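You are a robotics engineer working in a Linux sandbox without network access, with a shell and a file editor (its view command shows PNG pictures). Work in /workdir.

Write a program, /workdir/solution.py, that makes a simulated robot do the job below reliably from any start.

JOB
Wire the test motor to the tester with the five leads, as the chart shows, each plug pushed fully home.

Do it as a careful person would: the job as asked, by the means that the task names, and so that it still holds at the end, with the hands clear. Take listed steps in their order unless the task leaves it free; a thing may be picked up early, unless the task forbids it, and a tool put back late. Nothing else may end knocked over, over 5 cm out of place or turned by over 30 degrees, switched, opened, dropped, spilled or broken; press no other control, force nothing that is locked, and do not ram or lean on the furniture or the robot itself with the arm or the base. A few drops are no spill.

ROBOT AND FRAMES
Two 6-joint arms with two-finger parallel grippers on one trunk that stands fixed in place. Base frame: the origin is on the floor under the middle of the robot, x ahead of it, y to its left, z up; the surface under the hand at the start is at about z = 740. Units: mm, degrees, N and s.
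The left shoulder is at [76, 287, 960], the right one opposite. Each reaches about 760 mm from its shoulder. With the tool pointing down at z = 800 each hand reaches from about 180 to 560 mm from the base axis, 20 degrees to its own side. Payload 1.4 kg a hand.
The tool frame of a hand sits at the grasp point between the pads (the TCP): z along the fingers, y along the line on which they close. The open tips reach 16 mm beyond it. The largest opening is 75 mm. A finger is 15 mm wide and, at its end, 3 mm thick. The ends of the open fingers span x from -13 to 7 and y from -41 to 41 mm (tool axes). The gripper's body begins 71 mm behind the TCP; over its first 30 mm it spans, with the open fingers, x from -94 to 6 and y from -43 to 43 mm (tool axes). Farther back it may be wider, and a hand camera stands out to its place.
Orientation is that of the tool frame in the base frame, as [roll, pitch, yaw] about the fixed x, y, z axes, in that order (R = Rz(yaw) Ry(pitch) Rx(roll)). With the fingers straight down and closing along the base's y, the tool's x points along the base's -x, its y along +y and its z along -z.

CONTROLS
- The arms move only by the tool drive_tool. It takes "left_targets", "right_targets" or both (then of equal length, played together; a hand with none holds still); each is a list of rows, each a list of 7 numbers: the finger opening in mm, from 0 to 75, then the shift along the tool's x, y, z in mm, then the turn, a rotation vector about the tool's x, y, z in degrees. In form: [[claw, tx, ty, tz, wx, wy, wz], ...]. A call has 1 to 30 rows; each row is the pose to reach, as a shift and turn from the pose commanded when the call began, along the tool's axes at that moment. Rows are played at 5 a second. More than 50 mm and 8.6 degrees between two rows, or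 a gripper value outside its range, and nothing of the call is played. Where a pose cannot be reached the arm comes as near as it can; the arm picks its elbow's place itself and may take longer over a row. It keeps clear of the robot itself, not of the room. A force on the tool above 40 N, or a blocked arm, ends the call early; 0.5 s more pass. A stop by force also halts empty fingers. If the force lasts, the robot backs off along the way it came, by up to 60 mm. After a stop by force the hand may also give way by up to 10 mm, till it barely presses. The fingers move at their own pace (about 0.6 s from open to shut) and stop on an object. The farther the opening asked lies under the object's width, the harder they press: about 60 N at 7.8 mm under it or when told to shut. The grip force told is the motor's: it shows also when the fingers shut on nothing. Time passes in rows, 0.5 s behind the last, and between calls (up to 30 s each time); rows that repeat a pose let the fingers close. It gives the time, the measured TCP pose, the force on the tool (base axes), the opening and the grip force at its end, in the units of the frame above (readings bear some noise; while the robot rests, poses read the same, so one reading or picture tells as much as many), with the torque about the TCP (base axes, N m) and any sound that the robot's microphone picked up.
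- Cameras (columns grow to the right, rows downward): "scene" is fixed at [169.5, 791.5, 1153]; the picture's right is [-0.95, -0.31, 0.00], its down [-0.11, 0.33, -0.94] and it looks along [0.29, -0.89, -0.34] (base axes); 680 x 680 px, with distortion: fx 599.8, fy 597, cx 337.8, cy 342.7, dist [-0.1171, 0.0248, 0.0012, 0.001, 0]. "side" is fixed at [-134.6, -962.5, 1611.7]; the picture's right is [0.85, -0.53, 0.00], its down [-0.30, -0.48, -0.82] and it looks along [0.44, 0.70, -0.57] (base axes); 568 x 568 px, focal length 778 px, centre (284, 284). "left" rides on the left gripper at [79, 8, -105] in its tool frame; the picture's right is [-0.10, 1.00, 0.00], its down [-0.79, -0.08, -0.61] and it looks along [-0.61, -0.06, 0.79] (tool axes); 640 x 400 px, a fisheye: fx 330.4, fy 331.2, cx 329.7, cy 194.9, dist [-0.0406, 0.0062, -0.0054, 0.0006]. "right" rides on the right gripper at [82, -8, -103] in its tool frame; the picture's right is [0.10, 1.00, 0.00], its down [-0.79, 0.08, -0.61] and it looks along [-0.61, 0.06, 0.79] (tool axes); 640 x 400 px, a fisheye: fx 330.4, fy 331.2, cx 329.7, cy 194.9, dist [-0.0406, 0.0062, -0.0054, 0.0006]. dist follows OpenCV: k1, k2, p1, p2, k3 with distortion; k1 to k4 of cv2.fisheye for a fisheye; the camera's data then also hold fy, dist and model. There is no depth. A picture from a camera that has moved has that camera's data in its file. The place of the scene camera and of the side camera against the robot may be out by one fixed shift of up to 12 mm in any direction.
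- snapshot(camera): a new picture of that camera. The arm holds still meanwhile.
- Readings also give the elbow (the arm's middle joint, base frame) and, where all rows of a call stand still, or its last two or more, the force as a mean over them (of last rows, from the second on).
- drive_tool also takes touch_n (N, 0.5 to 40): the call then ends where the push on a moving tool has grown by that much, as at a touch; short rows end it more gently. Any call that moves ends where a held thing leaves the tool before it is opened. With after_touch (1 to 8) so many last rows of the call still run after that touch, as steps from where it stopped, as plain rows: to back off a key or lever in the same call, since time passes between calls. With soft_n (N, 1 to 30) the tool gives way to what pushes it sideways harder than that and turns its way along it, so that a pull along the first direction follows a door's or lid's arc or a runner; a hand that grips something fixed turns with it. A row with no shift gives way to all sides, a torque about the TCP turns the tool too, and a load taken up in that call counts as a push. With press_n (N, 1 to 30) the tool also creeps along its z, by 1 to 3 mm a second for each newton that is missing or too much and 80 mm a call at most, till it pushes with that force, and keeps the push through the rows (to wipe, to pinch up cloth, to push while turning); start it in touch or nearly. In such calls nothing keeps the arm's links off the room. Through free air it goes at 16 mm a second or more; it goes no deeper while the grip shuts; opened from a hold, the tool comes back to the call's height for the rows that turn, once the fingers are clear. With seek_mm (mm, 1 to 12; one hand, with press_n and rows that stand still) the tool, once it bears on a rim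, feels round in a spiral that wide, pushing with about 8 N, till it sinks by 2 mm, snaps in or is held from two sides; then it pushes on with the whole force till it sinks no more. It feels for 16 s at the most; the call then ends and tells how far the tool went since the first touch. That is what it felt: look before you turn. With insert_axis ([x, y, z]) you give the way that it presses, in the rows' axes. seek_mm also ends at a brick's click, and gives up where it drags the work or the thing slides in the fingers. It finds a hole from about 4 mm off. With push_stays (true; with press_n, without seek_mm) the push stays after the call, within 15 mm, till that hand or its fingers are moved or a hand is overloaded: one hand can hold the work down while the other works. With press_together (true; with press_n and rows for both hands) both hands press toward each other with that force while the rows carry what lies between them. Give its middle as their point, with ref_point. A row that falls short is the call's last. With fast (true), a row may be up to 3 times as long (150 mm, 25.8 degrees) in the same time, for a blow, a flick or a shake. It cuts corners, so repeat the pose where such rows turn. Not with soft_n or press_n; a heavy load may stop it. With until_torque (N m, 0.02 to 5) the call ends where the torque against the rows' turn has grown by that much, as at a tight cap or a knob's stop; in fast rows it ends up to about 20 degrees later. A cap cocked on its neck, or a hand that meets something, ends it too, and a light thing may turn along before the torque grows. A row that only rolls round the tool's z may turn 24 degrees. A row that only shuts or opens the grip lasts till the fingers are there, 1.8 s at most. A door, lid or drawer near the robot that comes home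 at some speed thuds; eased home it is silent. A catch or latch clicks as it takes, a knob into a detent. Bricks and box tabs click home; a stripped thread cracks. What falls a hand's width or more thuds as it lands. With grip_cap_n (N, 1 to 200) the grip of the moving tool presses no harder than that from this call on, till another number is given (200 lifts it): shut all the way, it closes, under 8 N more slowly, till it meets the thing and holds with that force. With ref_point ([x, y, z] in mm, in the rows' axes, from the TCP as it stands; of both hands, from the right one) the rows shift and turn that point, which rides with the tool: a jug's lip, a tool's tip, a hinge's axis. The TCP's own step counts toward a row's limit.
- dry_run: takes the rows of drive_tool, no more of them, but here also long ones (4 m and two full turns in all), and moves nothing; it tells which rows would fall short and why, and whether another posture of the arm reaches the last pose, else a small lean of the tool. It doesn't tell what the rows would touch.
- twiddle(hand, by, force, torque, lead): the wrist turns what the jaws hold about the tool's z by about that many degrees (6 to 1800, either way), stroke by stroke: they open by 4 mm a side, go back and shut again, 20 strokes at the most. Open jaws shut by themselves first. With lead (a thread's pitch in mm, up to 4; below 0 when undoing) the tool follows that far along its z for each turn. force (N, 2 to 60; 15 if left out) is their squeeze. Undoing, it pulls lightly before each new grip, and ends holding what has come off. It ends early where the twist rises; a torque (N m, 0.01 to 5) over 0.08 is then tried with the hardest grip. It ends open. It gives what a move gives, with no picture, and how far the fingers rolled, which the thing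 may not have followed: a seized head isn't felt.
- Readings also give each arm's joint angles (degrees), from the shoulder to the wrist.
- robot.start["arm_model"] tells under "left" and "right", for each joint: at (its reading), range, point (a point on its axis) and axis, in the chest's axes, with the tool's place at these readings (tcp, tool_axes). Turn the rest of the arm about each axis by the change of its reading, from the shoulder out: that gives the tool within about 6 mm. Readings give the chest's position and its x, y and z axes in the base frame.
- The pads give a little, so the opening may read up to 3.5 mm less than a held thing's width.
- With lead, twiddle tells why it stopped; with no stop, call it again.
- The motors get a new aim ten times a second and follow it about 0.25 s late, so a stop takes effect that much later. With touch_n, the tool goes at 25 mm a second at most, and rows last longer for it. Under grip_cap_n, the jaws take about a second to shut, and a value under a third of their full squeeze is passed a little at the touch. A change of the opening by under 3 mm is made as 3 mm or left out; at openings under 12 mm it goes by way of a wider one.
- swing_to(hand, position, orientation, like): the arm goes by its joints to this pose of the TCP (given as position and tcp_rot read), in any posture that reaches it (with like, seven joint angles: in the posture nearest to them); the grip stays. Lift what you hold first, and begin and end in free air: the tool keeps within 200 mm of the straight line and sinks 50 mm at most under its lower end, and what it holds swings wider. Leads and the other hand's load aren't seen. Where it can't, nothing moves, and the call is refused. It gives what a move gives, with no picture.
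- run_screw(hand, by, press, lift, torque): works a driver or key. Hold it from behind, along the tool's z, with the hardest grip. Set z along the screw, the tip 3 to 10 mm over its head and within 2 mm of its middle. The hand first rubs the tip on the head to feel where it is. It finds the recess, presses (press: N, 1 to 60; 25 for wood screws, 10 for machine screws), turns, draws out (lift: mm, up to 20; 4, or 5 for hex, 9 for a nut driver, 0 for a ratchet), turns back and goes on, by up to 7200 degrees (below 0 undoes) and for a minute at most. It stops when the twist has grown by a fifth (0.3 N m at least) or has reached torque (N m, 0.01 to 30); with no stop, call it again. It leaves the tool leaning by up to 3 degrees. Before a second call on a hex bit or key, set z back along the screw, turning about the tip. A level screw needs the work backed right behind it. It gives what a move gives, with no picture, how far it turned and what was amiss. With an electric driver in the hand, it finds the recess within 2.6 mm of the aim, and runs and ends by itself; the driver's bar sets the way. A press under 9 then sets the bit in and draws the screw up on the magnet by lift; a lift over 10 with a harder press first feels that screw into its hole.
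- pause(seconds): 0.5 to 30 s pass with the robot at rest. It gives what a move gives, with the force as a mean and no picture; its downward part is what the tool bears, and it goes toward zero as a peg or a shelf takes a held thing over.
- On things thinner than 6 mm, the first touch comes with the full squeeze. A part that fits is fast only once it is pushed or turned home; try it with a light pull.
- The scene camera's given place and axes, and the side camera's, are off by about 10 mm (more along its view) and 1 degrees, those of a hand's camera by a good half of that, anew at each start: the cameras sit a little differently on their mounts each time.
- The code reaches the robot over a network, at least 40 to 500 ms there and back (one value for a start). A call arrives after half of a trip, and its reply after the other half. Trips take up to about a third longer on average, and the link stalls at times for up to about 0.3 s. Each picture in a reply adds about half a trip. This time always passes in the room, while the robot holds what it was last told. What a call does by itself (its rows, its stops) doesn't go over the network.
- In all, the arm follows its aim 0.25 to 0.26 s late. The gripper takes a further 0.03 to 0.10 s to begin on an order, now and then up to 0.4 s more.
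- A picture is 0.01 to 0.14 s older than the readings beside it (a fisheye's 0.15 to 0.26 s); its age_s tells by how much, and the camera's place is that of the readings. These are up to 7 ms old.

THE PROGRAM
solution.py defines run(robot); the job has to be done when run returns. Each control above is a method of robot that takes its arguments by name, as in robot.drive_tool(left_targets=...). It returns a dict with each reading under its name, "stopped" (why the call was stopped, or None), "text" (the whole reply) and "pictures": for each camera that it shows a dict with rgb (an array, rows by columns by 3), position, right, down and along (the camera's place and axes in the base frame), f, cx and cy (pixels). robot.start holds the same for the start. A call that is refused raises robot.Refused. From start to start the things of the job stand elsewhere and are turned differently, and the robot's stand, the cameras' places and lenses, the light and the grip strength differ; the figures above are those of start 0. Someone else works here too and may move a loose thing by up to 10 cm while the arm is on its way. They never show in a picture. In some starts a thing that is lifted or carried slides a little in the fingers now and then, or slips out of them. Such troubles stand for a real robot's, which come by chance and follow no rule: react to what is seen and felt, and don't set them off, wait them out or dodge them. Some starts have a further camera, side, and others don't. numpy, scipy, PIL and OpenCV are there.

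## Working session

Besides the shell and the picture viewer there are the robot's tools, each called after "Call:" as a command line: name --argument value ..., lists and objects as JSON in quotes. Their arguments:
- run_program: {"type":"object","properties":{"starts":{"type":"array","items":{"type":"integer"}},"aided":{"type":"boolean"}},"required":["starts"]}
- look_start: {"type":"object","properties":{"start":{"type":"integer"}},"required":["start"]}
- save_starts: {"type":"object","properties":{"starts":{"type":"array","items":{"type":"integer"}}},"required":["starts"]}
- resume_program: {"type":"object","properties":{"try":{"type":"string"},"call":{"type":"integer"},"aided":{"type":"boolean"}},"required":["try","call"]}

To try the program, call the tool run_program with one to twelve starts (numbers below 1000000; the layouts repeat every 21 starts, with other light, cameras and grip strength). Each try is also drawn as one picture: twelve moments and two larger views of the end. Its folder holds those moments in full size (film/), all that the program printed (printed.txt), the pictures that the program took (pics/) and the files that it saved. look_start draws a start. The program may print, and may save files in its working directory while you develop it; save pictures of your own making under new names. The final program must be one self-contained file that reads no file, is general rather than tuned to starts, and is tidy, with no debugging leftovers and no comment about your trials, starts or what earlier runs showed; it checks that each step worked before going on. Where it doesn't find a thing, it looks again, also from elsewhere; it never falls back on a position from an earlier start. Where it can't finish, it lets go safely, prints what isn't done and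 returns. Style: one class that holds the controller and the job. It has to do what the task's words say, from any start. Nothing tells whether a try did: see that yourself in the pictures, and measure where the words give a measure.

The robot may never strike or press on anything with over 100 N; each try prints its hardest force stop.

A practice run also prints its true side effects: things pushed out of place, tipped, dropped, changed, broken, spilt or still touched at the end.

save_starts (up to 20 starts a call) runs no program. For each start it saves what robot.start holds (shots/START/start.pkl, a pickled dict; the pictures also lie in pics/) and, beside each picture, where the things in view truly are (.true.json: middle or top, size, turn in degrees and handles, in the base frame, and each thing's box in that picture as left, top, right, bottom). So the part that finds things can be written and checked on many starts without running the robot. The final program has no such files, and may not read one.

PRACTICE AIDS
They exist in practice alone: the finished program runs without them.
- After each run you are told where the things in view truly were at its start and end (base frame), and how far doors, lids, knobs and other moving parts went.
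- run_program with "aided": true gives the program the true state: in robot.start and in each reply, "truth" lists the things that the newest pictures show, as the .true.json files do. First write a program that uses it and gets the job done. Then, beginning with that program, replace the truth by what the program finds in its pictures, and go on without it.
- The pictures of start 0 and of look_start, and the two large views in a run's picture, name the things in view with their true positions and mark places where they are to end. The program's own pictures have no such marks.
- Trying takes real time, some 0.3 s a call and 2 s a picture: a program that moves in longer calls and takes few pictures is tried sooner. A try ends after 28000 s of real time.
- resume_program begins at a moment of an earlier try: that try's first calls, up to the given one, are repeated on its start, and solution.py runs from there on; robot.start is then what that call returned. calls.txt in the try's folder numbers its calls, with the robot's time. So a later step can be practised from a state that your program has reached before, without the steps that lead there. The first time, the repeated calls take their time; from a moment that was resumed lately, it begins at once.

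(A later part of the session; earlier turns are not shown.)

Call:
run_program --starts '[195,216,182,203,173,194,184,186,170,176,171,179]' --aided true

```text
start 195: the program ran to its end; ended at 1094 s after 550 calls; force stops 0; side effects: none; picture: runs/042_start195/film.png
truly, at the start (base frame, mm): brown lead middle [500.0, -168.0, 742.0]; brown plug middle [523.0, 103.0, 746.0], turned -10.0 degrees; brown plug middle [487.0, -441.0, 746.0], turned -156.0 degrees; blue lead middle [293.0, 4.0, 742.0]; blue plug middle [297.0, 278.0, 746.0], turned -15.0 degrees; blue plug middle [288.0, -270.0, 746.0], turned -165.0 degrees; green lead middle [485.0, 11.0, 743.0]; green plug middle [537.0, 279.0, 746.0], turned -13.0 degrees; green plug middle [435.0, -259.0, 746.0], turned 173.0 degrees; red lead middle [329.0, -100.0, 742.0]; red plug middle [329.0, 174.0, 746.0], turned -44.0 degrees; red plug middle [329.0, -374.0, 746.0], turned -144.0 degrees; yellow lead middle [435.0, 46.0, 742.0]; yellow plug middle [379.0, 313.0, 746.0], turned -155.0 degrees; yellow plug middle [489.0, -222.0, 746.0], turned 4.0 degrees
truly, at the end (base frame, mm): brown lead middle [411.0, 0.0, 757.0]; brown plug middle [519.0, 175.0, 785.0], turned 96.0 degrees; brown plug middle [519.0, -142.0, 785.0], turned 90.0 degrees; blue lead middle [385.0, -2.0, 759.0]; blue plug middle [519.0, 130.0, 785.0], turned 86.0 degrees; blue plug middle [519.0, -97.0, 785.0], turned -89.0 degrees; green lead middle [408.0, -91.0, 758.0]; green plug middle [519.0, 85.0, 785.0], turned 87.0 degrees; green plug middle [519.0, -277.0, 785.0], turned -88.0 degrees; red lead middle [389.0, -99.0, 759.0]; red plug middle [519.0, 40.0, 785.0], turned -91.0 degrees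; red plug middle [519.0, -232.0, 785.0], turned 96.0 degrees; yellow lead middle [413.0, -34.0, 760.0]; yellow plug middle [519.0, -5.0, 785.0], turned 95.0 degrees; yellow plug middle [519.0, -187.0, 785.0], turned 78.0 degrees; yellow t-shirt middle [525.0, -686.0, 775.0], its own corners (two of the hem, then the upper outer ends) [[530.0, -606.0, 742.0], [548.0, -682.0, 741.0], [427.0, -703.0, 741.0], [598.0, -626.0, 743.0]], the middle of its top edge [472.0, -778.0, 742.0], 17% lying open
10 filled {'t0': 2} rounds 2

start 216: the program ran to its end; ended at 975 s after 563 calls; force stops 0; side effects: none; picture: runs/042_start216/film.png
truly, at the start (base frame, mm): brown lead middle [500.0, -168.0, 742.0]; brown plug middle [523.0, 103.0, 746.0], turned -10.0 degrees; brown plug middle [487.0, -441.0, 746.0], turned -156.0 degrees; blue lead middle [293.0, 4.0, 742.0]; blue plug middle [297.0, 278.0, 746.0], turned -15.0 degrees; blue plug middle [288.0, -270.0, 746.0], turned -165.0 degrees; green lead middle [485.0, 11.0, 743.0]; green plug middle [537.0, 279.0, 746.0], turned -13.0 degrees; green plug middle [435.0, -259.0, 746.0], turned 173.0 degrees; red lead middle [329.0, -100.0, 742.0]; red plug middle [329.0, 174.0, 746.0], turned -44.0 degrees; red plug middle [329.0, -374.0, 746.0], turned -144.0 degrees; yellow lead middle [435.0, 46.0, 742.0]; yellow plug middle [379.0, 313.0, 746.0], turned -155.0 degrees; yellow plug middle [489.0, -222.0, 746.0], turned 4.0 degrees
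truly, at the end (base frame, mm): brown lead middle [409.0, 2.0, 757.0]; brown plug middle [519.0, 175.0, 785.0], turned -91.0 degrees; brown plug middle [519.0, -142.0, 785.0], turned 89.0 degrees; blue lead middle [383.0, 15.0, 760.0]; blue plug middle [519.0, 130.0, 785.0], turned 63.0 degrees; blue plug middle [519.0, -97.0, 785.0], turned -90.0 degrees; green lead middle [408.0, -97.0, 758.0]; green plug middle [519.0, 85.0, 785.0], turned 86.0 degrees; green plug middle [519.0, -277.0, 785.0], turned -89.0 degrees; red lead middle [388.0, -99.0, 759.0]; red plug middle [519.0, 40.0, 785.0], turned 168.0 degrees; red plug middle [519.0, -232.0, 785.0], turned 44.0 degrees; yellow lead middle [383.0, -74.0, 757.0]; yellow plug middle [519.0, -5.0, 785.0], turned 94.0 degrees; yellow plug middle [519.0, -187.0, 785.0], turned -77.0 degrees; yellow t-shirt middle [525.0, -686.0, 775.0], its own corners (two of the hem, then the upper outer ends) [[530.0, -606.0, 742.0], [548.0, -682.0, 741.0], [427.0, -703.0, 741.0], [598.0, -626.0, 743.0]], the middle of its top edge [472.0, -778.0, 742.0], 17% lying open
10 filled {'t2': 2} rounds 2

start 182: the program ran to its end; ended at 893 s after 454 calls; force stops 0; side effects: none; picture: runs/042_start182/film.png
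truly, at the start (base frame, mm): brown lead middle [462.0, -63.0, 743.0]; brown plug middle [414.0, 206.0, 746.0], turned -1.0 degrees; brown plug middle [522.0, -330.0, 746.0], turned -177.0 degrees; blue lead middle [292.0, -169.0, 742.0]; blue plug middle [282.0, 105.0, 746.0], turned -12.0 degrees; blue plug middle [302.0, -442.0, 746.0], turned -162.0 degrees; green lead middle [495.0, -198.0, 742.0]; green plug middle [499.0, 76.0, 746.0], turned -7.0 degrees; green plug middle [491.0, -472.0, 746.0], turned -165.0 degrees; red lead middle [319.0, 21.0, 742.0]; red plug middle [286.0, 293.0, 746.0], turned -37.0 degrees; red plug middle [352.0, -251.0, 746.0], turned -137.0 degrees; yellow lead middle [371.0, -144.0, 742.0]; yellow plug middle [368.0, 130.0, 746.0], turned -162.0 degrees; yellow plug middle [373.0, -418.0, 746.0], turned -11.0 degrees
truly, at the end (base frame, mm): brown lead middle [398.0, -39.0, 758.0]; brown plug middle [519.0, 125.0, 785.0], turned -74.0 degrees; brown plug middle [519.0, -192.0, 785.0], turned 93.0 degrees; blue lead middle [385.0, -42.0, 758.0]; blue plug middle [519.0, 80.0, 785.0], turned -90.0 degrees; blue plug middle [519.0, -147.0, 785.0], turned 90.0 degrees; green lead middle [408.0, -146.0, 757.0]; green plug middle [519.0, 35.0, 785.0], turned 92.0 degrees; green plug middle [519.0, -327.0, 785.0], turned 90.0 degrees; red lead middle [388.0, -148.0, 761.0]; red plug middle [519.0, -10.0, 785.0], turned -74.0 degrees; red plug middle [519.0, -282.0, 785.0], turned 85.0 degrees; yellow lead middle [379.0, -153.0, 758.0]; yellow plug middle [519.0, -55.0, 785.0], turned -97.0 degrees; yellow plug middle [519.0, -237.0, 785.0], turned 34.0 degrees; yellow t-shirt middle [525.0, -736.0, 775.0], its own corners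 (two of the hem, then the upper outer ends) [[530.0, -656.0, 742.0], [548.0, -732.0, 741.0], [427.0, -753.0, 741.0], [598.0, -676.0, 743.0]], the middle of its top edge [472.0, -828.0, 742.0], 17% lying open
10 filled {} rounds 2

start 203: the program ran to its end; ended at 971 s after 562 calls; force stops 0; side effects: none; picture: runs/042_start203/film.png
truly, at the start (base frame, mm): brown lead middle [462.0, -63.0, 743.0]; brown plug middle [414.0, 206.0, 746.0], turned -1.0 degrees; brown plug middle [522.0, -330.0, 746.0], turned -177.0 degrees; blue lead middle [292.0, -169.0, 742.0]; blue plug middle [282.0, 105.0, 746.0], turned -12.0 degrees; blue plug middle [302.0, -442.0, 746.0], turned -162.0 degrees; green lead middle [495.0, -198.0, 742.0]; green plug middle [499.0, 76.0, 746.0], turned -7.0 degrees; green plug middle [491.0, -472.0, 746.0], turned -165.0 degrees; red lead middle [319.0, 21.0, 742.0]; red plug middle [286.0, 293.0, 746.0], turned -37.0 degrees; red plug middle [352.0, -251.0, 746.0], turned -137.0 degrees; yellow lead middle [371.0, -144.0, 742.0]; yellow plug middle [368.0, 130.0, 746.0], turned -162.0 degrees; yellow plug middle [373.0, -418.0, 746.0], turned -11.0 degrees
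truly, at the end (base frame, mm): brown lead middle [398.0, -41.0, 757.0]; brown plug middle [519.0, 125.0, 785.0], turned 91.0 degrees; brown plug middle [519.0, -192.0, 785.0], turned 91.0 degrees; blue lead middle [384.0, -40.0, 759.0]; blue plug middle [519.0, 80.0, 785.0], turned -93.0 degrees; blue plug middle [519.0, -147.0, 785.0], turned 90.0 degrees; green lead middle [408.0, -146.0, 757.0]; green plug middle [519.0, 35.0, 785.0], turned -110.0 degrees; green plug middle [519.0, -327.0, 785.0], turned 92.0 degrees; red lead middle [389.0, -143.0, 760.0]; red plug middle [519.0, -10.0, 785.0], turned 86.0 degrees; red plug middle [519.0, -282.0, 785.0], turned 82.0 degrees; yellow lead middle [379.0, -157.0, 758.0]; yellow plug middle [519.0, -55.0, 785.0], turned -106.0 degrees; yellow plug middle [519.0, -237.0, 785.0], turned -127.0 degrees; yellow t-shirt middle [525.0, -736.0, 775.0], its own corners (two of the hem, then the upper outer ends) [[530.0, -656.0, 742.0], [548.0, -732.0, 741.0], [427.0, -753.0, 741.0], [598.0, -676.0, 743.0]], the middle of its top edge [472.0, -828.0, 742.0], 17% lying open
10 filled {} rounds 2

start 173: the program ran to its end; ended at 1046 s after 586 calls; force stops 0; side effects: none; picture: runs/042_start173/film.png
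truly, at the start (base frame, mm): brown lead middle [314.0, -15.0, 743.0]; brown plug middle [307.0, 252.0, 746.0], turned 1.0 degrees; brown plug middle [303.0, -282.0, 746.0], turned 173.0 degrees; blue lead middle [182.0, -90.0, 742.0]; blue plug middle [185.0, 184.0, 746.0], turned -15.0 degrees; blue plug middle [179.0, -364.0, 746.0], turned -164.0 degrees; green lead middle [370.0, -152.0, 744.0]; green plug middle [395.0, 118.0, 746.0], turned -4.0 degrees; green plug middle [342.0, -421.0, 746.0], turned 180.0 degrees; red lead middle [249.0, -149.0, 742.0]; red plug middle [246.0, 125.0, 746.0], turned -172.0 degrees; red plug middle [253.0, -423.0, 746.0], turned -154.0 degrees; yellow lead middle [294.0, -52.0, 745.0]; yellow plug middle [253.0, 210.0, 746.0], turned 179.0 degrees; yellow plug middle [370.0, -310.0, 747.0], turned 9.0 degrees
truly, at the end (base frame, mm): brown lead middle [297.0, -36.0, 758.0]; brown plug middle [419.0, 125.0, 785.0], turned 89.0 degrees; brown plug middle [419.0, -192.0, 785.0], turned -87.0 degrees; blue lead middle [288.0, -39.0, 759.0]; blue plug middle [419.0, 80.0, 785.0], turned 92.0 degrees; blue plug middle [419.0, -147.0, 785.0], turned -76.0 degrees; green lead middle [309.0, -146.0, 758.0]; green plug middle [419.0, 35.0, 785.0], turned 87.0 degrees; green plug middle [419.0, -327.0, 785.0], turned 88.0 degrees; red lead middle [288.0, -143.0, 760.0]; red plug middle [419.0, -10.0, 785.0], turned 91.0 degrees; red plug middle [419.0, -282.0, 785.0], turned 99.0 degrees; yellow lead middle [296.0, -109.0, 762.0]; yellow plug middle [419.0, -55.0, 785.0], turned -91.0 degrees; yellow plug middle [419.0, -237.0, 785.0], turned -100.0 degrees; yellow t-shirt middle [425.0, -736.0, 775.0], its own corners (two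 of the hem, then the upper outer ends) [[430.0, -656.0, 742.0], [448.0, -732.0, 741.0], [327.0, -753.0, 741.0], [498.0, -676.0, 743.0]], the middle of its top edge [372.0, -828.0, 742.0], 17% lying open
10 filled {'m2': 1, 't3': 1} rounds 2

start 194: the program ran to its end; ended at 3614 s after 1955 calls; force stops 0; side effects: none; picture: runs/042_start194/film.png
truly, at the start (base frame, mm): brown lead middle [314.0, -15.0, 743.0]; brown plug middle [307.0, 252.0, 746.0], turned 1.0 degrees; brown plug middle [303.0, -282.0, 746.0], turned 173.0 degrees; blue lead middle [182.0, -90.0, 742.0]; blue plug middle [185.0, 184.0, 746.0], turned -15.0 degrees; blue plug middle [179.0, -364.0, 746.0], turned -164.0 degrees; green lead middle [370.0, -152.0, 744.0]; green plug middle [395.0, 118.0, 746.0], turned -4.0 degrees; green plug middle [342.0, -420.0, 746.0], turned 180.0 degrees; red lead middle [249.0, -149.0, 742.0]; red plug middle [246.0, 125.0, 746.0], turned -172.0 degrees; red plug middle [253.0, -423.0, 746.0], turned -154.0 degrees; yellow lead middle [294.0, -52.0, 745.0]; yellow plug middle [253.0, 210.0, 746.0], turned 179.0 degrees; yellow plug middle [370.0, -310.0, 747.0], turned 9.0 degrees
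truly, at the end (base frame, mm): brown lead middle [299.0, -40.0, 760.0]; brown plug middle [419.0, 125.0, 785.0], turned 91.0 degrees; brown plug middle [419.0, -192.0, 785.0], turned 66.0 degrees; blue lead middle [295.0, -76.0, 762.0]; blue plug middle [419.0, 80.0, 785.0], turned -91.0 degrees; blue plug middle [419.0, -147.0, 785.0], turned -89.0 degrees; green lead middle [267.0, -128.0, 748.0]; green plug middle [419.0, 35.0, 785.0], turned -90.0 degrees; green plug middle [261.0, -344.0, 747.0], turned 41.0 degrees; red lead middle [289.0, -156.0, 759.0]; red plug middle [419.0, -10.0, 785.0], turned 95.0 degrees; red plug middle [419.0, -282.0, 785.0], turned 59.0 degrees; yellow lead middle [305.0, -110.0, 761.0]; yellow plug middle [419.0, -55.0, 785.0], turned -92.0 degrees; yellow plug middle [419.0, -237.0, 785.0], turned -95.0 degrees; yellow t-shirt middle [425.0, -736.0, 775.0], its own corners (two of the hem, then the upper outer ends) [[430.0, -656.0, 742.0], [448.0, -731.0, 741.0], [327.0, -753.0, 741.0], [498.0, -676.0, 743.0]], the middle of its top edge [373.0, -828.0, 742.0], 17% lying open
Not done: socket 5 from the left on the motor has no plug fully home.
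9 filled {'t1': 1, 'm2': 1, 'm4': 21, 'm3': 1} rounds 6

start 184: the program ran to its end; ended at 786 s after 488 calls; force stops 0; side effects: none; picture: runs/042_start184/film.png
truly, at the start (base frame, mm): brown lead middle [507.0, -58.0, 742.0]; brown plug middle [511.0, 215.0, 746.0], turned -19.0 degrees; brown plug middle [519.0, -332.0, 746.0], turned -19.0 degrees; blue lead middle [330.0, -205.0, 742.0]; blue plug middle [316.0, 68.0, 746.0], turned -11.0 degrees; blue plug middle [344.0, -479.0, 746.0], turned -161.0 degrees; green lead middle [473.0, -162.0, 742.0]; green plug middle [446.0, 111.0, 746.0], turned -3.0 degrees; green plug middle [500.0, -435.0, 746.0], turned -158.0 degrees; red lead middle [279.0, -30.0, 742.0]; red plug middle [277.0, 244.0, 746.0], turned -44.0 degrees; red plug middle [281.0, -304.0, 746.0], turned -144.0 degrees; yellow lead middle [395.0, -160.0, 742.0]; yellow plug middle [399.0, 114.0, 746.0], turned -164.0 degrees; yellow plug middle [389.0, -434.0, 746.0], turned -13.0 degrees
truly, at the end (base frame, mm): brown lead middle [400.0, -33.0, 757.0]; brown plug middle [519.0, 125.0, 785.0], turned 92.0 degrees; brown plug middle [519.0, -192.0, 785.0], turned 90.0 degrees; blue lead middle [383.0, -33.0, 760.0]; blue plug middle [519.0, 80.0, 785.0], turned -93.0 degrees; blue plug middle [519.0, -147.0, 785.0], turned 112.0 degrees; green lead middle [409.0, -146.0, 757.0]; green plug middle [519.0, 35.0, 785.0], turned 174.0 degrees; green plug middle [519.0, -327.0, 785.0], turned 90.0 degrees; red lead middle [390.0, -134.0, 758.0]; red plug middle [519.0, -10.0, 785.0], turned 96.0 degrees; red plug middle [519.0, -282.0, 785.0], turned 85.0 degrees; yellow lead middle [383.0, -162.0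, 758.0]; yellow plug middle [519.0, -55.0, 785.0], turned -95.0 degrees; yellow plug middle [519.0, -237.0, 785.0], turned 101.0 degrees; yellow t-shirt middle [525.0, -736.0, 775.0], its own corners (two of the hem, then the upper outer ends) [[530.0, -656.0, 742.0], [548.0, -732.0, 741.0], [427.0, -753.0, 741.0], [598.0, -676.0, 743.0]], the middle of its top edge [472.0, -828.0, 742.0], 17% lying open
10 filled {} rounds 2

start 186: the program ran to its end; ended at 68 s after 46 calls; force stops 0; side effects: none; picture: runs/042_start186/film.png
truly, at the start (base frame, mm): brown lead middle [423.0, -36.0, 742.0]; brown plug middle [418.0, 238.0, 746.0], turned -169.0 degrees; brown plug middle [426.0, -310.0, 747.0], turned 8.0 degrees; blue lead middle [305.0, -20.0, 742.0]; blue plug middle [312.0, 253.0, 746.0], turned -16.0 degrees; blue plug middle [298.0, -294.0, 746.0], turned -165.0 degrees; green lead middle [497.0, -19.0, 742.0]; green plug middle [477.0, 254.0, 746.0], turned -4.0 degrees; green plug middle [519.0, -292.0, 746.0], turned -158.0 degrees; red lead middle [374.0, 24.0, 742.0]; red plug middle [386.0, 297.0, 746.0], turned -24.0 degrees; red plug middle [363.0, -250.0, 746.0], turned -150.0 degrees; yellow lead middle [415.0, -168.0, 742.0]; yellow plug middle [400.0, 105.0, 746.0], turned -172.0 degrees; yellow plug middle [437.0, -441.0, 746.0], turned -8.0 degrees
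truly, at the end (base frame, mm): brown lead middle [423.0, -36.0, 742.0]; brown plug middle [418.0, 238.0, 746.0], turned -169.0 degrees; brown plug middle [426.0, -310.0, 747.0], turned 8.0 degrees; blue lead middle [305.0, -20.0, 742.0]; blue plug middle [312.0, 253.0, 746.0], turned -16.0 degrees; blue plug middle [298.0, -294.0, 746.0], turned -165.0 degrees; green lead middle [497.0, -19.0, 742.0]; green plug middle [477.0, 254.0, 746.0], turned -4.0 degrees; green plug middle [519.0, -292.0, 746.0], turned -158.0 degrees; red lead middle [374.0, 24.0, 742.0]; red plug middle [386.0, 297.0, 746.0], turned -24.0 degrees; red plug middle [363.0, -250.0, 746.0], turned -150.0 degrees; yellow lead middle [415.0, -168.0, 742.0]; yellow plug middle [400.0, 105.0, 746.0], turned -172.0 degrees; yellow plug middle [437.0, -441.0, 746.0], turned -8.0 degrees; yellow t-shirt middle [525.0, -686.0, 775.0], its own corners (two of the hem, then the upper outer ends) [[530.0, -606.0, 742.0], [548.0, -682.0, 741.0], [427.0, -703.0, 741.0], [598.0, -626.0, 743.0]], the middle of its top edge [472.0, -778.0, 742.0], 17% lying open
Not done: no lead is plugged in, as the chart could not be read.
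0 filled {} rounds 1

start 170: the program ran to its end; ended at 1424 s after 888 calls; force stops 0; side effects: none; picture: runs/042_start170/film.png
truly, at the start (base frame, mm): brown lead middle [378.0, -31.0, 742.0]; brown plug middle [352.0, 242.0, 746.0], turned -19.0 degrees; brown plug middle [403.0, -303.0, 746.0], turned -32.0 degrees; blue lead middle [192.0, -171.0, 742.0]; blue plug middle [179.0, 103.0, 746.0], turned -9.0 degrees; blue plug middle [206.0, -445.0, 746.0], turned -148.0 degrees; green lead middle [364.0, -182.0, 742.0]; green plug middle [353.0, 92.0, 746.0], turned -6.0 degrees; green plug middle [376.0, -456.0, 746.0], turned -160.0 degrees; red lead middle [250.0, -74.0, 743.0]; red plug middle [258.0, 199.0, 746.0], turned -178.0 degrees; red plug middle [201.0, -338.0, 750.0], turned -37.0 degrees; yellow lead middle [265.0, -163.0, 743.0]; yellow plug middle [288.0, 107.0, 746.0], turned -7.0 degrees; yellow plug middle [247.0, -435.0, 746.0], turned -19.0 degrees
truly, at the end (base frame, mm): brown lead middle [300.0, -78.0, 757.0]; brown plug middle [419.0, 75.0, 785.0], turned 90.0 degrees; brown plug middle [419.0, -242.0, 785.0], turned 90.0 degrees; blue lead middle [205.0, -103.0, 748.0]; blue plug middle [176.0, 111.0, 747.0], turned 157.0 degrees; blue plug middle [418.0, -197.0, 785.0], turned -103.0 degrees; green lead middle [309.0, -193.0, 758.0]; green plug middle [419.0, -15.0, 785.0], turned 113.0 degrees; green plug middle [419.0, -377.0, 785.0], turned 94.0 degrees; red lead middle [289.0, -197.0, 759.0]; red plug middle [419.0, -60.0, 785.0], turned 93.0 degrees; red plug middle [419.0, -332.0, 785.0], turned 96.0 degrees; yellow lead middle [278.0, -193.0, 760.0]; yellow plug middle [419.0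, -105.0, 785.0], turned 92.0 degrees; yellow plug middle [419.0, -287.0, 785.0], turned 93.0 degrees; yellow t-shirt middle [425.0, -786.0, 775.0], its own corners (two of the hem, then the upper outer ends) [[430.0, -706.0, 742.0], [448.0, -781.0, 741.0], [327.0, -803.0, 741.0], [498.0, -726.0, 743.0]], the middle of its top edge [373.0, -878.0, 742.0], 17% lying open
Not done: socket 2 from the left on the tester has no plug fully home.
9 filled {'t1': 8} rounds 6

start 176: the program ran to its end; ended at 1317 s after 661 calls; force stops 1, the hardest at 40 N; side effects: none; picture: runs/042_start176/film.png
truly, at the start (base frame, mm): brown lead middle [374.0, 110.0, 744.0]; brown plug middle [330.0, 381.0, 746.0], turned -171.0 degrees; brown plug middle [415.0, -162.0, 746.0], turned 9.0 degrees; blue lead middle [359.0, -108.0, 743.0]; blue plug middle [349.0, 165.0, 747.0], turned 178.0 degrees; blue plug middle [377.0, -382.0, 747.0], turned 2.0 degrees; green lead middle [495.0, 73.0, 742.0]; green plug middle [484.0, 347.0, 746.0], turned -6.0 degrees; green plug middle [506.0, -201.0, 746.0], turned -160.0 degrees; red lead middle [373.0, 109.0, 744.0]; red plug middle [399.0, 374.0, 746.0], turned -3.0 degrees; red plug middle [346.0, -156.0, 746.0], turned 10.0 degrees; yellow lead middle [374.0, -14.0, 742.0]; yellow plug middle [365.0, 260.0, 746.0], turned 4.0 degrees; yellow plug middle [378.0, -288.0, 746.0], turned -177.0 degrees; yellow t-shirt middle [525.0, -636.0, 775.0], its own corners (two of the hem, then the upper outer ends) [[530.0, -556.0, 742.0], [548.0, -631.0, 741.0], [427.0, -653.0, 741.0], [598.0, -576.0, 743.0]], the middle of its top edge [473.0, -728.0, 742.0], 17% lying open
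truly, at the end (base frame, mm): brown lead middle [407.0, 87.0, 766.0]; brown plug middle [519.0, 225.0, 785.0], turned -91.0 degrees; brown plug middle [519.0, -92.0, 785.0], turned 94.0 degrees; blue lead middle [410.0, 16.0, 769.0]; blue plug middle [519.0, 180.0, 785.0], turned -89.0 degrees; blue plug middle [519.0, -47.0, 785.0], turned -89.0 degrees; green lead middle [408.0, -44.0, 757.0]; green plug middle [519.0, 135.0, 785.0], turned 93.0 degrees; green plug middle [519.0, -227.0, 785.0], turned -59.0 degrees; red lead middle [406.0, -10.0, 760.0]; red plug middle [519.0, 90.0, 785.0], turned 42.0 degrees; red plug middle [519.0, -182.0, 785.0], turned 85.0 degrees; yellow lead middle [390.0, -20.0, 758.0]; yellow plug middle [519.0, 45.0, 785.0], turned -91.0 degrees; yellow plug middle [519.0, -137.0, 785.0], turned 100.0 degrees; yellow t-shirt middle [525.0, -636.0, 775.0], its own corners (two of the hem, then the upper outer ends) [[530.0, -556.0, 742.0], [548.0, -631.0, 741.0], [427.0, -653.0, 741.0], [598.0, -576.0, 743.0]], the middle of its top edge [473.0, -728.0, 742.0], 17% lying open
10 filled {'m1': 2, 'm2': 1} rounds 2

start 171: the program ran to its end; ended at 1150 s after 598 calls; force stops 0; side effects: none; picture: runs/042_start171/film.png
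truly, at the start (base frame, mm): brown lead middle [410.0, -254.0, 742.0]; brown plug middle [387.0, 19.0, 746.0], turned -161.0 degrees; brown plug middle [431.0, -526.0, 746.0], turned -4.0 degrees; blue lead middle [242.0, -79.0, 742.0]; blue plug middle [281.0, 192.0, 746.0], turned -22.0 degrees; blue plug middle [203.0, -350.0, 746.0], turned -172.0 degrees; green lead middle [370.0, -113.0, 742.0]; green plug middle [345.0, 160.0, 746.0], turned -3.0 degrees; green plug middle [380.0, -387.0, 746.0], turned -170.0 degrees; red lead middle [202.0, -169.0, 742.0]; red plug middle [220.0, 104.0, 746.0], turned -48.0 degrees; red plug middle [184.0, -443.0, 746.0], turned -148.0 degrees; yellow lead middle [319.0, -230.0, 742.0]; yellow plug middle [279.0, 41.0, 746.0], turned -155.0 degrees; yellow plug middle [358.0, -501.0, 746.0], turned -3.0 degrees
truly, at the end (base frame, mm): brown lead middle [312.0, -119.0, 759.0]; brown plug middle [419.0, 75.0, 785.0], turned 91.0 degrees; brown plug middle [419.0, -242.0, 785.0], turned 91.0 degrees; blue lead middle [283.0, -84.0, 759.0]; blue plug middle [419.0, 30.0, 785.0], turned 89.0 degrees; blue plug middle [419.0, -197.0, 785.0], turned 90.0 degrees; green lead middle [314.0, -181.0, 755.0]; green plug middle [419.0, -15.0, 785.0], turned 91.0 degrees; green plug middle [419.0, -377.0, 785.0], turned 87.0 degrees; red lead middle [294.0, -207.0, 759.0]; red plug middle [419.0, -60.0, 785.0], turned -94.0 degrees; red plug middle [419.0, -332.0, 785.0], turned -112.0 degrees; yellow lead middle [305.0, -228.0, 760.0]; yellow plug middle [419.0, -105.0, 785.0], turned 93.0 degrees; yellow plug middle [419.0, -287.0, 785.0], turned 100.0 degrees; yellow t-shirt middle [425.0, -786.0, 775.0], its own corners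 (two of the hem, then the upper outer ends) [[430.0, -706.0, 742.0], [448.0, -781.0, 741.0], [327.0, -803.0, 741.0], [498.0, -726.0, 743.0]], the middle of its top edge [373.0, -878.0, 742.0], 17% lying open
10 filled {'m3': 1, 'm1': 1} rounds 2

start 179: the program ran to its end; ended at 3689 s after 2152 calls; force stops 6, the hardest at 50 N; side effects: none; picture: runs/042_start179/film.png
truly, at the start (base frame, mm): brown lead middle [390.0, -101.0, 742.0]; brown plug middle [399.0, 173.0, 746.0], turned -24.0 degrees; brown plug middle [380.0, -375.0, 746.0], turned -48.0 degrees; blue lead middle [200.0, -195.0, 742.0]; blue plug middle [208.0, 78.0, 746.0], turned -16.0 degrees; blue plug middle [193.0, -469.0, 746.0], turned -165.0 degrees; green lead middle [397.0, -238.0, 743.0]; green plug middle [359.0, 26.0, 746.0], turned -180.0 degrees; green plug middle [428.0, -507.0, 746.0], turned -173.0 degrees; red lead middle [252.0, -125.0, 742.0]; red plug middle [253.0, 149.0, 746.0], turned -44.0 degrees; red plug middle [251.0, -399.0, 746.0], turned -144.0 degrees; yellow lead middle [342.0, -162.0, 742.0]; yellow plug middle [348.0, 111.0, 746.0], turned -177.0 degrees; yellow plug middle [337.0, -436.0, 746.0], turned -4.0 degrees
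truly, at the end (base frame, mm): brown lead middle [301.0, -97.0, 756.0]; brown plug middle [419.0, 75.0, 785.0], turned 100.0 degrees; brown plug middle [419.0, -242.0, 785.0], turned 81.0 degrees; blue lead middle [288.0, -159.0, 762.0]; blue plug middle [419.0, 30.0, 785.0], turned -91.0 degrees; blue plug middle [258.0, -385.0, 746.0], turned -23.0 degrees; green lead middle [321.0, -184.0, 757.0]; green plug middle [419.0, -15.0, 785.0], turned -112.0 degrees; green plug middle [419.0, -377.0, 785.0], turned 0.0 degrees; red lead middle [292.0, -201.0, 758.0]; red plug middle [419.0, -60.0, 785.0], turned 91.0 degrees; red plug middle [419.0, -332.0, 785.0], turned -69.0 degrees; yellow lead middle [302.0, -197.0, 761.0]; yellow plug middle [419.0, -105.0, 785.0], turned -105.0 degrees; yellow plug middle [419.0, -287.0, 785.0], turned 90.0 degrees; yellow t-shirt middle [425.0, -786.0, 775.0], its own corners (two of the hem, then the upper outer ends) [[430.0, -706.0, 742.0], [448.0, -782.0, 741.0], [327.0, -803.0, 741.0], [498.0, -726.0, 743.0]], the middle of its top edge [372.0, -878.0, 742.0], 17% lying open
Not done: socket 1 from the left on the motor has no plug fully home.
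9 filled {'m0': 25} rounds 6
```

```bash
cd /workdir; ls; ls dev; wc -l dev/*.py solution.py
```

```text
cks
dev
final_solution.py
pics
runs
shots
sol_031.py
sol_033.py
sol_034.py
sol_040.py
solution.py
start0
view
an1.py
an2.py
an3.py
an4.py
an5.py
an6.py
an7.py
ba0.pkl
ba0.py
ba13.pkl
ba2.pkl
base.py
brief.sh
build.sh
collect.py
core.bak
core.py
dbg.py
e1.py
e2.py
e3.py
e4.py
e5.py
e_lim.py
e_push.py
e_res.py
e_tug.py
ed.py
exp.py
final.py
fing.py
fresh.py
full.py
grasps.py
layouts.pkl
lib.py
mkres.sh
mont.py
off.py
old_job.py
old_plan.py
outc.py
p_chart.bak
p_chart.py
p_job.bak
p_job.py
p_plan.bak
p_plan.py
panels.pkl
plot.py
pushes.py
regress.py
rerun.py
res.py
sheet.py
show.py
t10.py
t11.py
t12.py
t13.py
t14.py
t15.py
t16.py
t17.py
t18.py
t19.py
t2.py
t20.py
t21.py
t22.py
t23.py
t24.py
t25.py
t26.py
t27.py
t28.py
t29.py
t3.py
t30.py
t31.py
t32.py
t33.py
t34.py
t35.py
t36.py
t37.py
t38.py
t39.py
t4.py
t40.py
t41.py
t42.py
t43.py
t44.py
t45.py
t46.py
t47.py
t47b.py
t48.py
t49.py
t5.py
t50.py
t51.py
t52.py
t53.py
t54.py
t55.py
t56.py
t57.py
t58.py
t59.py
t6.py
t60.py
t61.py
t62.py
t7.py
t8.py
t9.py
t_plan.py
track.py
tries.sh
zoom.py
    17 dev/an1.py
    32 dev/an2.py
    26 dev/an3.py
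    23 dev/an4.py
    27 dev/an5.py
    21 dev/an6.py
    12 dev/an7.py
    37 dev/ba0.py
    57 dev/base.py
     8 dev/collect.py
   700 dev/core.py
    56 dev/dbg.py
   131 dev/e1.py
    88 dev/e2.py
   179 dev/e3.py
     7 dev/e4.py
    35 dev/e5.py
    15 dev/e_lim.py
    24 dev/e_push.py
    12 dev/e_res.py
    20 dev/e_tug.py
     2 dev/ed.py
     5 dev/exp.py
    10 dev/final.py
    23 dev/fing.py
    23 dev/fresh.py
  1816 dev/full.py
    28 dev/grasps.py
    48 dev/lib.py
    11 dev/mont.py
    52 dev/off.py
   485 dev/old_job.py
   163 dev/old_plan.py
    43 dev/outc.py
    77 dev/p_chart.py
   771 dev/p_job.py
   212 dev/p_plan.py
    17 dev/plot.py
    15 dev/pushes.py
    25 dev/regress.py
    42 dev/rerun.py
    13 dev/res.py
    13 dev/sheet.py
    18 dev/show.py
     7 dev/t10.py
    15 dev/t11.py
    31 dev/t12.py
    11 dev/t13.py
    29 dev/t14.py
    26 dev/t15.py
    14 dev/t16.py
    28 dev/t17.py
    10 dev/t18.py
    12 dev/t19.py
    13 dev/t2.py
    20 dev/t20.py
    22 dev/t21.py
    17 dev/t22.py
    15 dev/t23.py
    28 dev/t24.py
    19 dev/t25.py
    16 dev/t26.py
    16 dev/t27.py
    25 dev/t28.py
    17 dev/t29.py
    17 dev/t3.py
    16 dev/t30.py
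     9 dev/t31.py
    18 dev/t32.py
    19 dev/t33.py
    10 dev/t34.py
    10 dev/t35.py
    12 dev/t36.py
     9 dev/t37.py
     4 dev/t38.py
    35 dev/t39.py
     8 dev/t4.py
    12 dev/t40.py
    20 dev/t41.py
     8 dev/t42.py
    22 dev/t43.py
    10 dev/t44.py
    18 dev/t45.py
    22 dev/t46.py
    47 dev/t47.py
    47 dev/t47b.py
    13 dev/t48.py
    21 dev/t49.py
    11 dev/t5.py
    18 dev/t50.py
    22 dev/t51.py
    17 dev/t52.py
    26 dev/t53.py
     8 dev/t54.py
    14 dev/t55.py
    12 dev/t56.py
    15 dev/t57.py
    13 dev/t58.py
    25 dev/t59.py
     8 dev/t6.py
    31 dev/t60.py
    18 dev/t61.py
     8 dev/t62.py
    12 dev/t7.py
    14 dev/t8.py
    14 dev/t9.py
    20 dev/t_plan.py
    14 dev/track.py
    16 dev/zoom.py
  1821 solution.py
  8394 total
```

```bash
cd /workdir; ls runs | tail -30; cat dev/p_chart.py
```

```text
037_start140
037_start142
037_start144
038_start111
039_start111
040_start147
040_start148
040_start149
040_start150
040_start152
040_start153
040_start155
040_start158
040_start161
040_start163
040_start165
040_start174
041_start161
042_start170
042_start171
042_start173
042_start176
042_start179
042_start182
042_start184
042_start186
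042_start194
042_start195
042_start203
042_start216

    # ------------------------------------------------------------------ labels and chart

    def copy_labels(self, view, panel):
        """Keep a flat picture of each label that the view shows whole as a landmark, and its lettering."""
        clear = self.clear_view(view)
        for index in range(5):
            key = panel, index, "label"
            label = self.face((self.panels[panel][0], self.mark(key)), self.LABEL_WIDTH[panel], 10, 2)
            pixels = self.project(view, label)
            if self.sample(clear, pixels).mean() > 0.85:
                flat = self.sample(view.grey, pixels)
                self.labels.setdefault(key, (flat - flat.min()) / np.ptp(flat))
                self.wording[panel, index].append(self.lettering(np.exp(flat) * (1 if panel == "tester" else -1)))

    def lettering(self, ink):
        """A word that stands out brightly from its ground, freed of shade and stretched to a standard size."""
        ink = cv2.morphologyEx(np.float32(ink), cv2.MORPH_TOPHAT, np.ones((15, 15)))
        ink = ink / np.maximum(cv2.blur(cv2.dilate(ink, np.ones((21, 21))), (11, 1)), 0.4 * ink.max() + 1e-6)
        left, top, width, height, _ = cv2.connectedComponentsWithStats(np.uint8(ink > 0.45))[2][1:].T
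        letters = (top > 0) & (top + height < len(ink)) & (height > 0.2 * len(ink))
        if not letters.any():
            return np.zeros((32, 104), np.float32)
        spans = [(start[letters].min() - 0.5, (start + size)[letters].max() - 0.5)
                 for start, size in ((left, width), (top, height))]
        grid = np.meshgrid(*(low + (high - low) * (np.arange(-6, size + 6) + 0.5) / size
                             for (low, high), size in zip(spans, (92, 20))))
        return cv2.GaussianBlur(self.sample(ink, np.stack(grid, axis=-1)), (0, 0), 0.8)

    @staticmethod
    def resemblance(word, label):
        """How alike two words are where they differ most, so that a single letter tells them apart."""
        return min(cv2.matchTemplate(word[2:-2, x - 2:x + 14], label[3:-3, x:x + 12], cv2.TM_CCOEFF_NORMED).max()
                   for x in range(4, 89, 6))

    def chart_words(self, views):
        """The words at both ends of each colour's bar on the chart, per panel; none if the bars do not show."""
        middle = np.mean([p for _, p in self.panels.values()], axis=0) + [220, 0, 250]
        grid = self.face((np.eye(3), middle), 400, 220, 1)
        flat = np.full(grid.shape, 255, np.float32)
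        for view in views[::-1]:
            pixels = self.project(view, grid)
            clear = self.sample(cv2.erode(self.past_hand(view), np.ones((9, 9))), pixels) > 0.99
            flat[clear] = self.sample(view.rgb, pixels)[clear]
        flat = flat / cv2.blur(cv2.dilate(flat, np.ones((31, 31))), (21, 21)) * 255
        bars = []
        for colour in self.COLOURS:
            stats = cv2.connectedComponentsWithStats(self.mask(flat, colour).astype(np.uint8))[2][1:]
            bars.append([box[:4] for box in stats if 90 < box[2] < 260 and 0.06 < box[3] / box[2] < 0.25])
        if not all(bars):
            return {}
        usual = np.median([box for found in bars for box in found], axis=0)
        words = {panel: [] for panel in self.PANELS}
        for found in bars:
            left, top, width, height = min(found, key=lambda box: np.abs(box - usual)[[0, 2]].sum())
            if abs(left - usual[0]) + abs(width - usual[2]) > 0.15 * width:
                return {}
            for panel, span in zip(self.PANELS, ((-0.73, -0.03), (1.03, 1.35))):
                grid = np.meshgrid(left + width * np.arange(*span, 0.006),
                                   top + height / 2 + width * np.arange(-0.19, 0.13, 0.006))
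                words[panel].append(self.lettering(-self.sample(flat, np.stack(grid, axis=-1), 255).mean(axis=2)))
        return words

    def chart_matches(self, views):
        """Per panel whose words on the chart are all legible: how well each colour's word matches each label."""
        for panel, words in self.chart_words(views).items():
            match = np.array([[max(self.resemblance(word, label) for label in self.wording[panel, index])
                               for index in range(5)] for word in words])
            if match[linear_sum_assignment(-match)].min() > 0.55:
                yield panel, match

    @staticmethod
    def paired(match):
        """The best socket for each colour, and by how much that beats any swap of two of them."""
        order = linear_sum_assignment(-match)[1]
        loss = match[range(5), order][:, None] - match[:, order]
        return order.tolist(), (loss + loss.T)[np.triu_indices(5, 1)].min()
```

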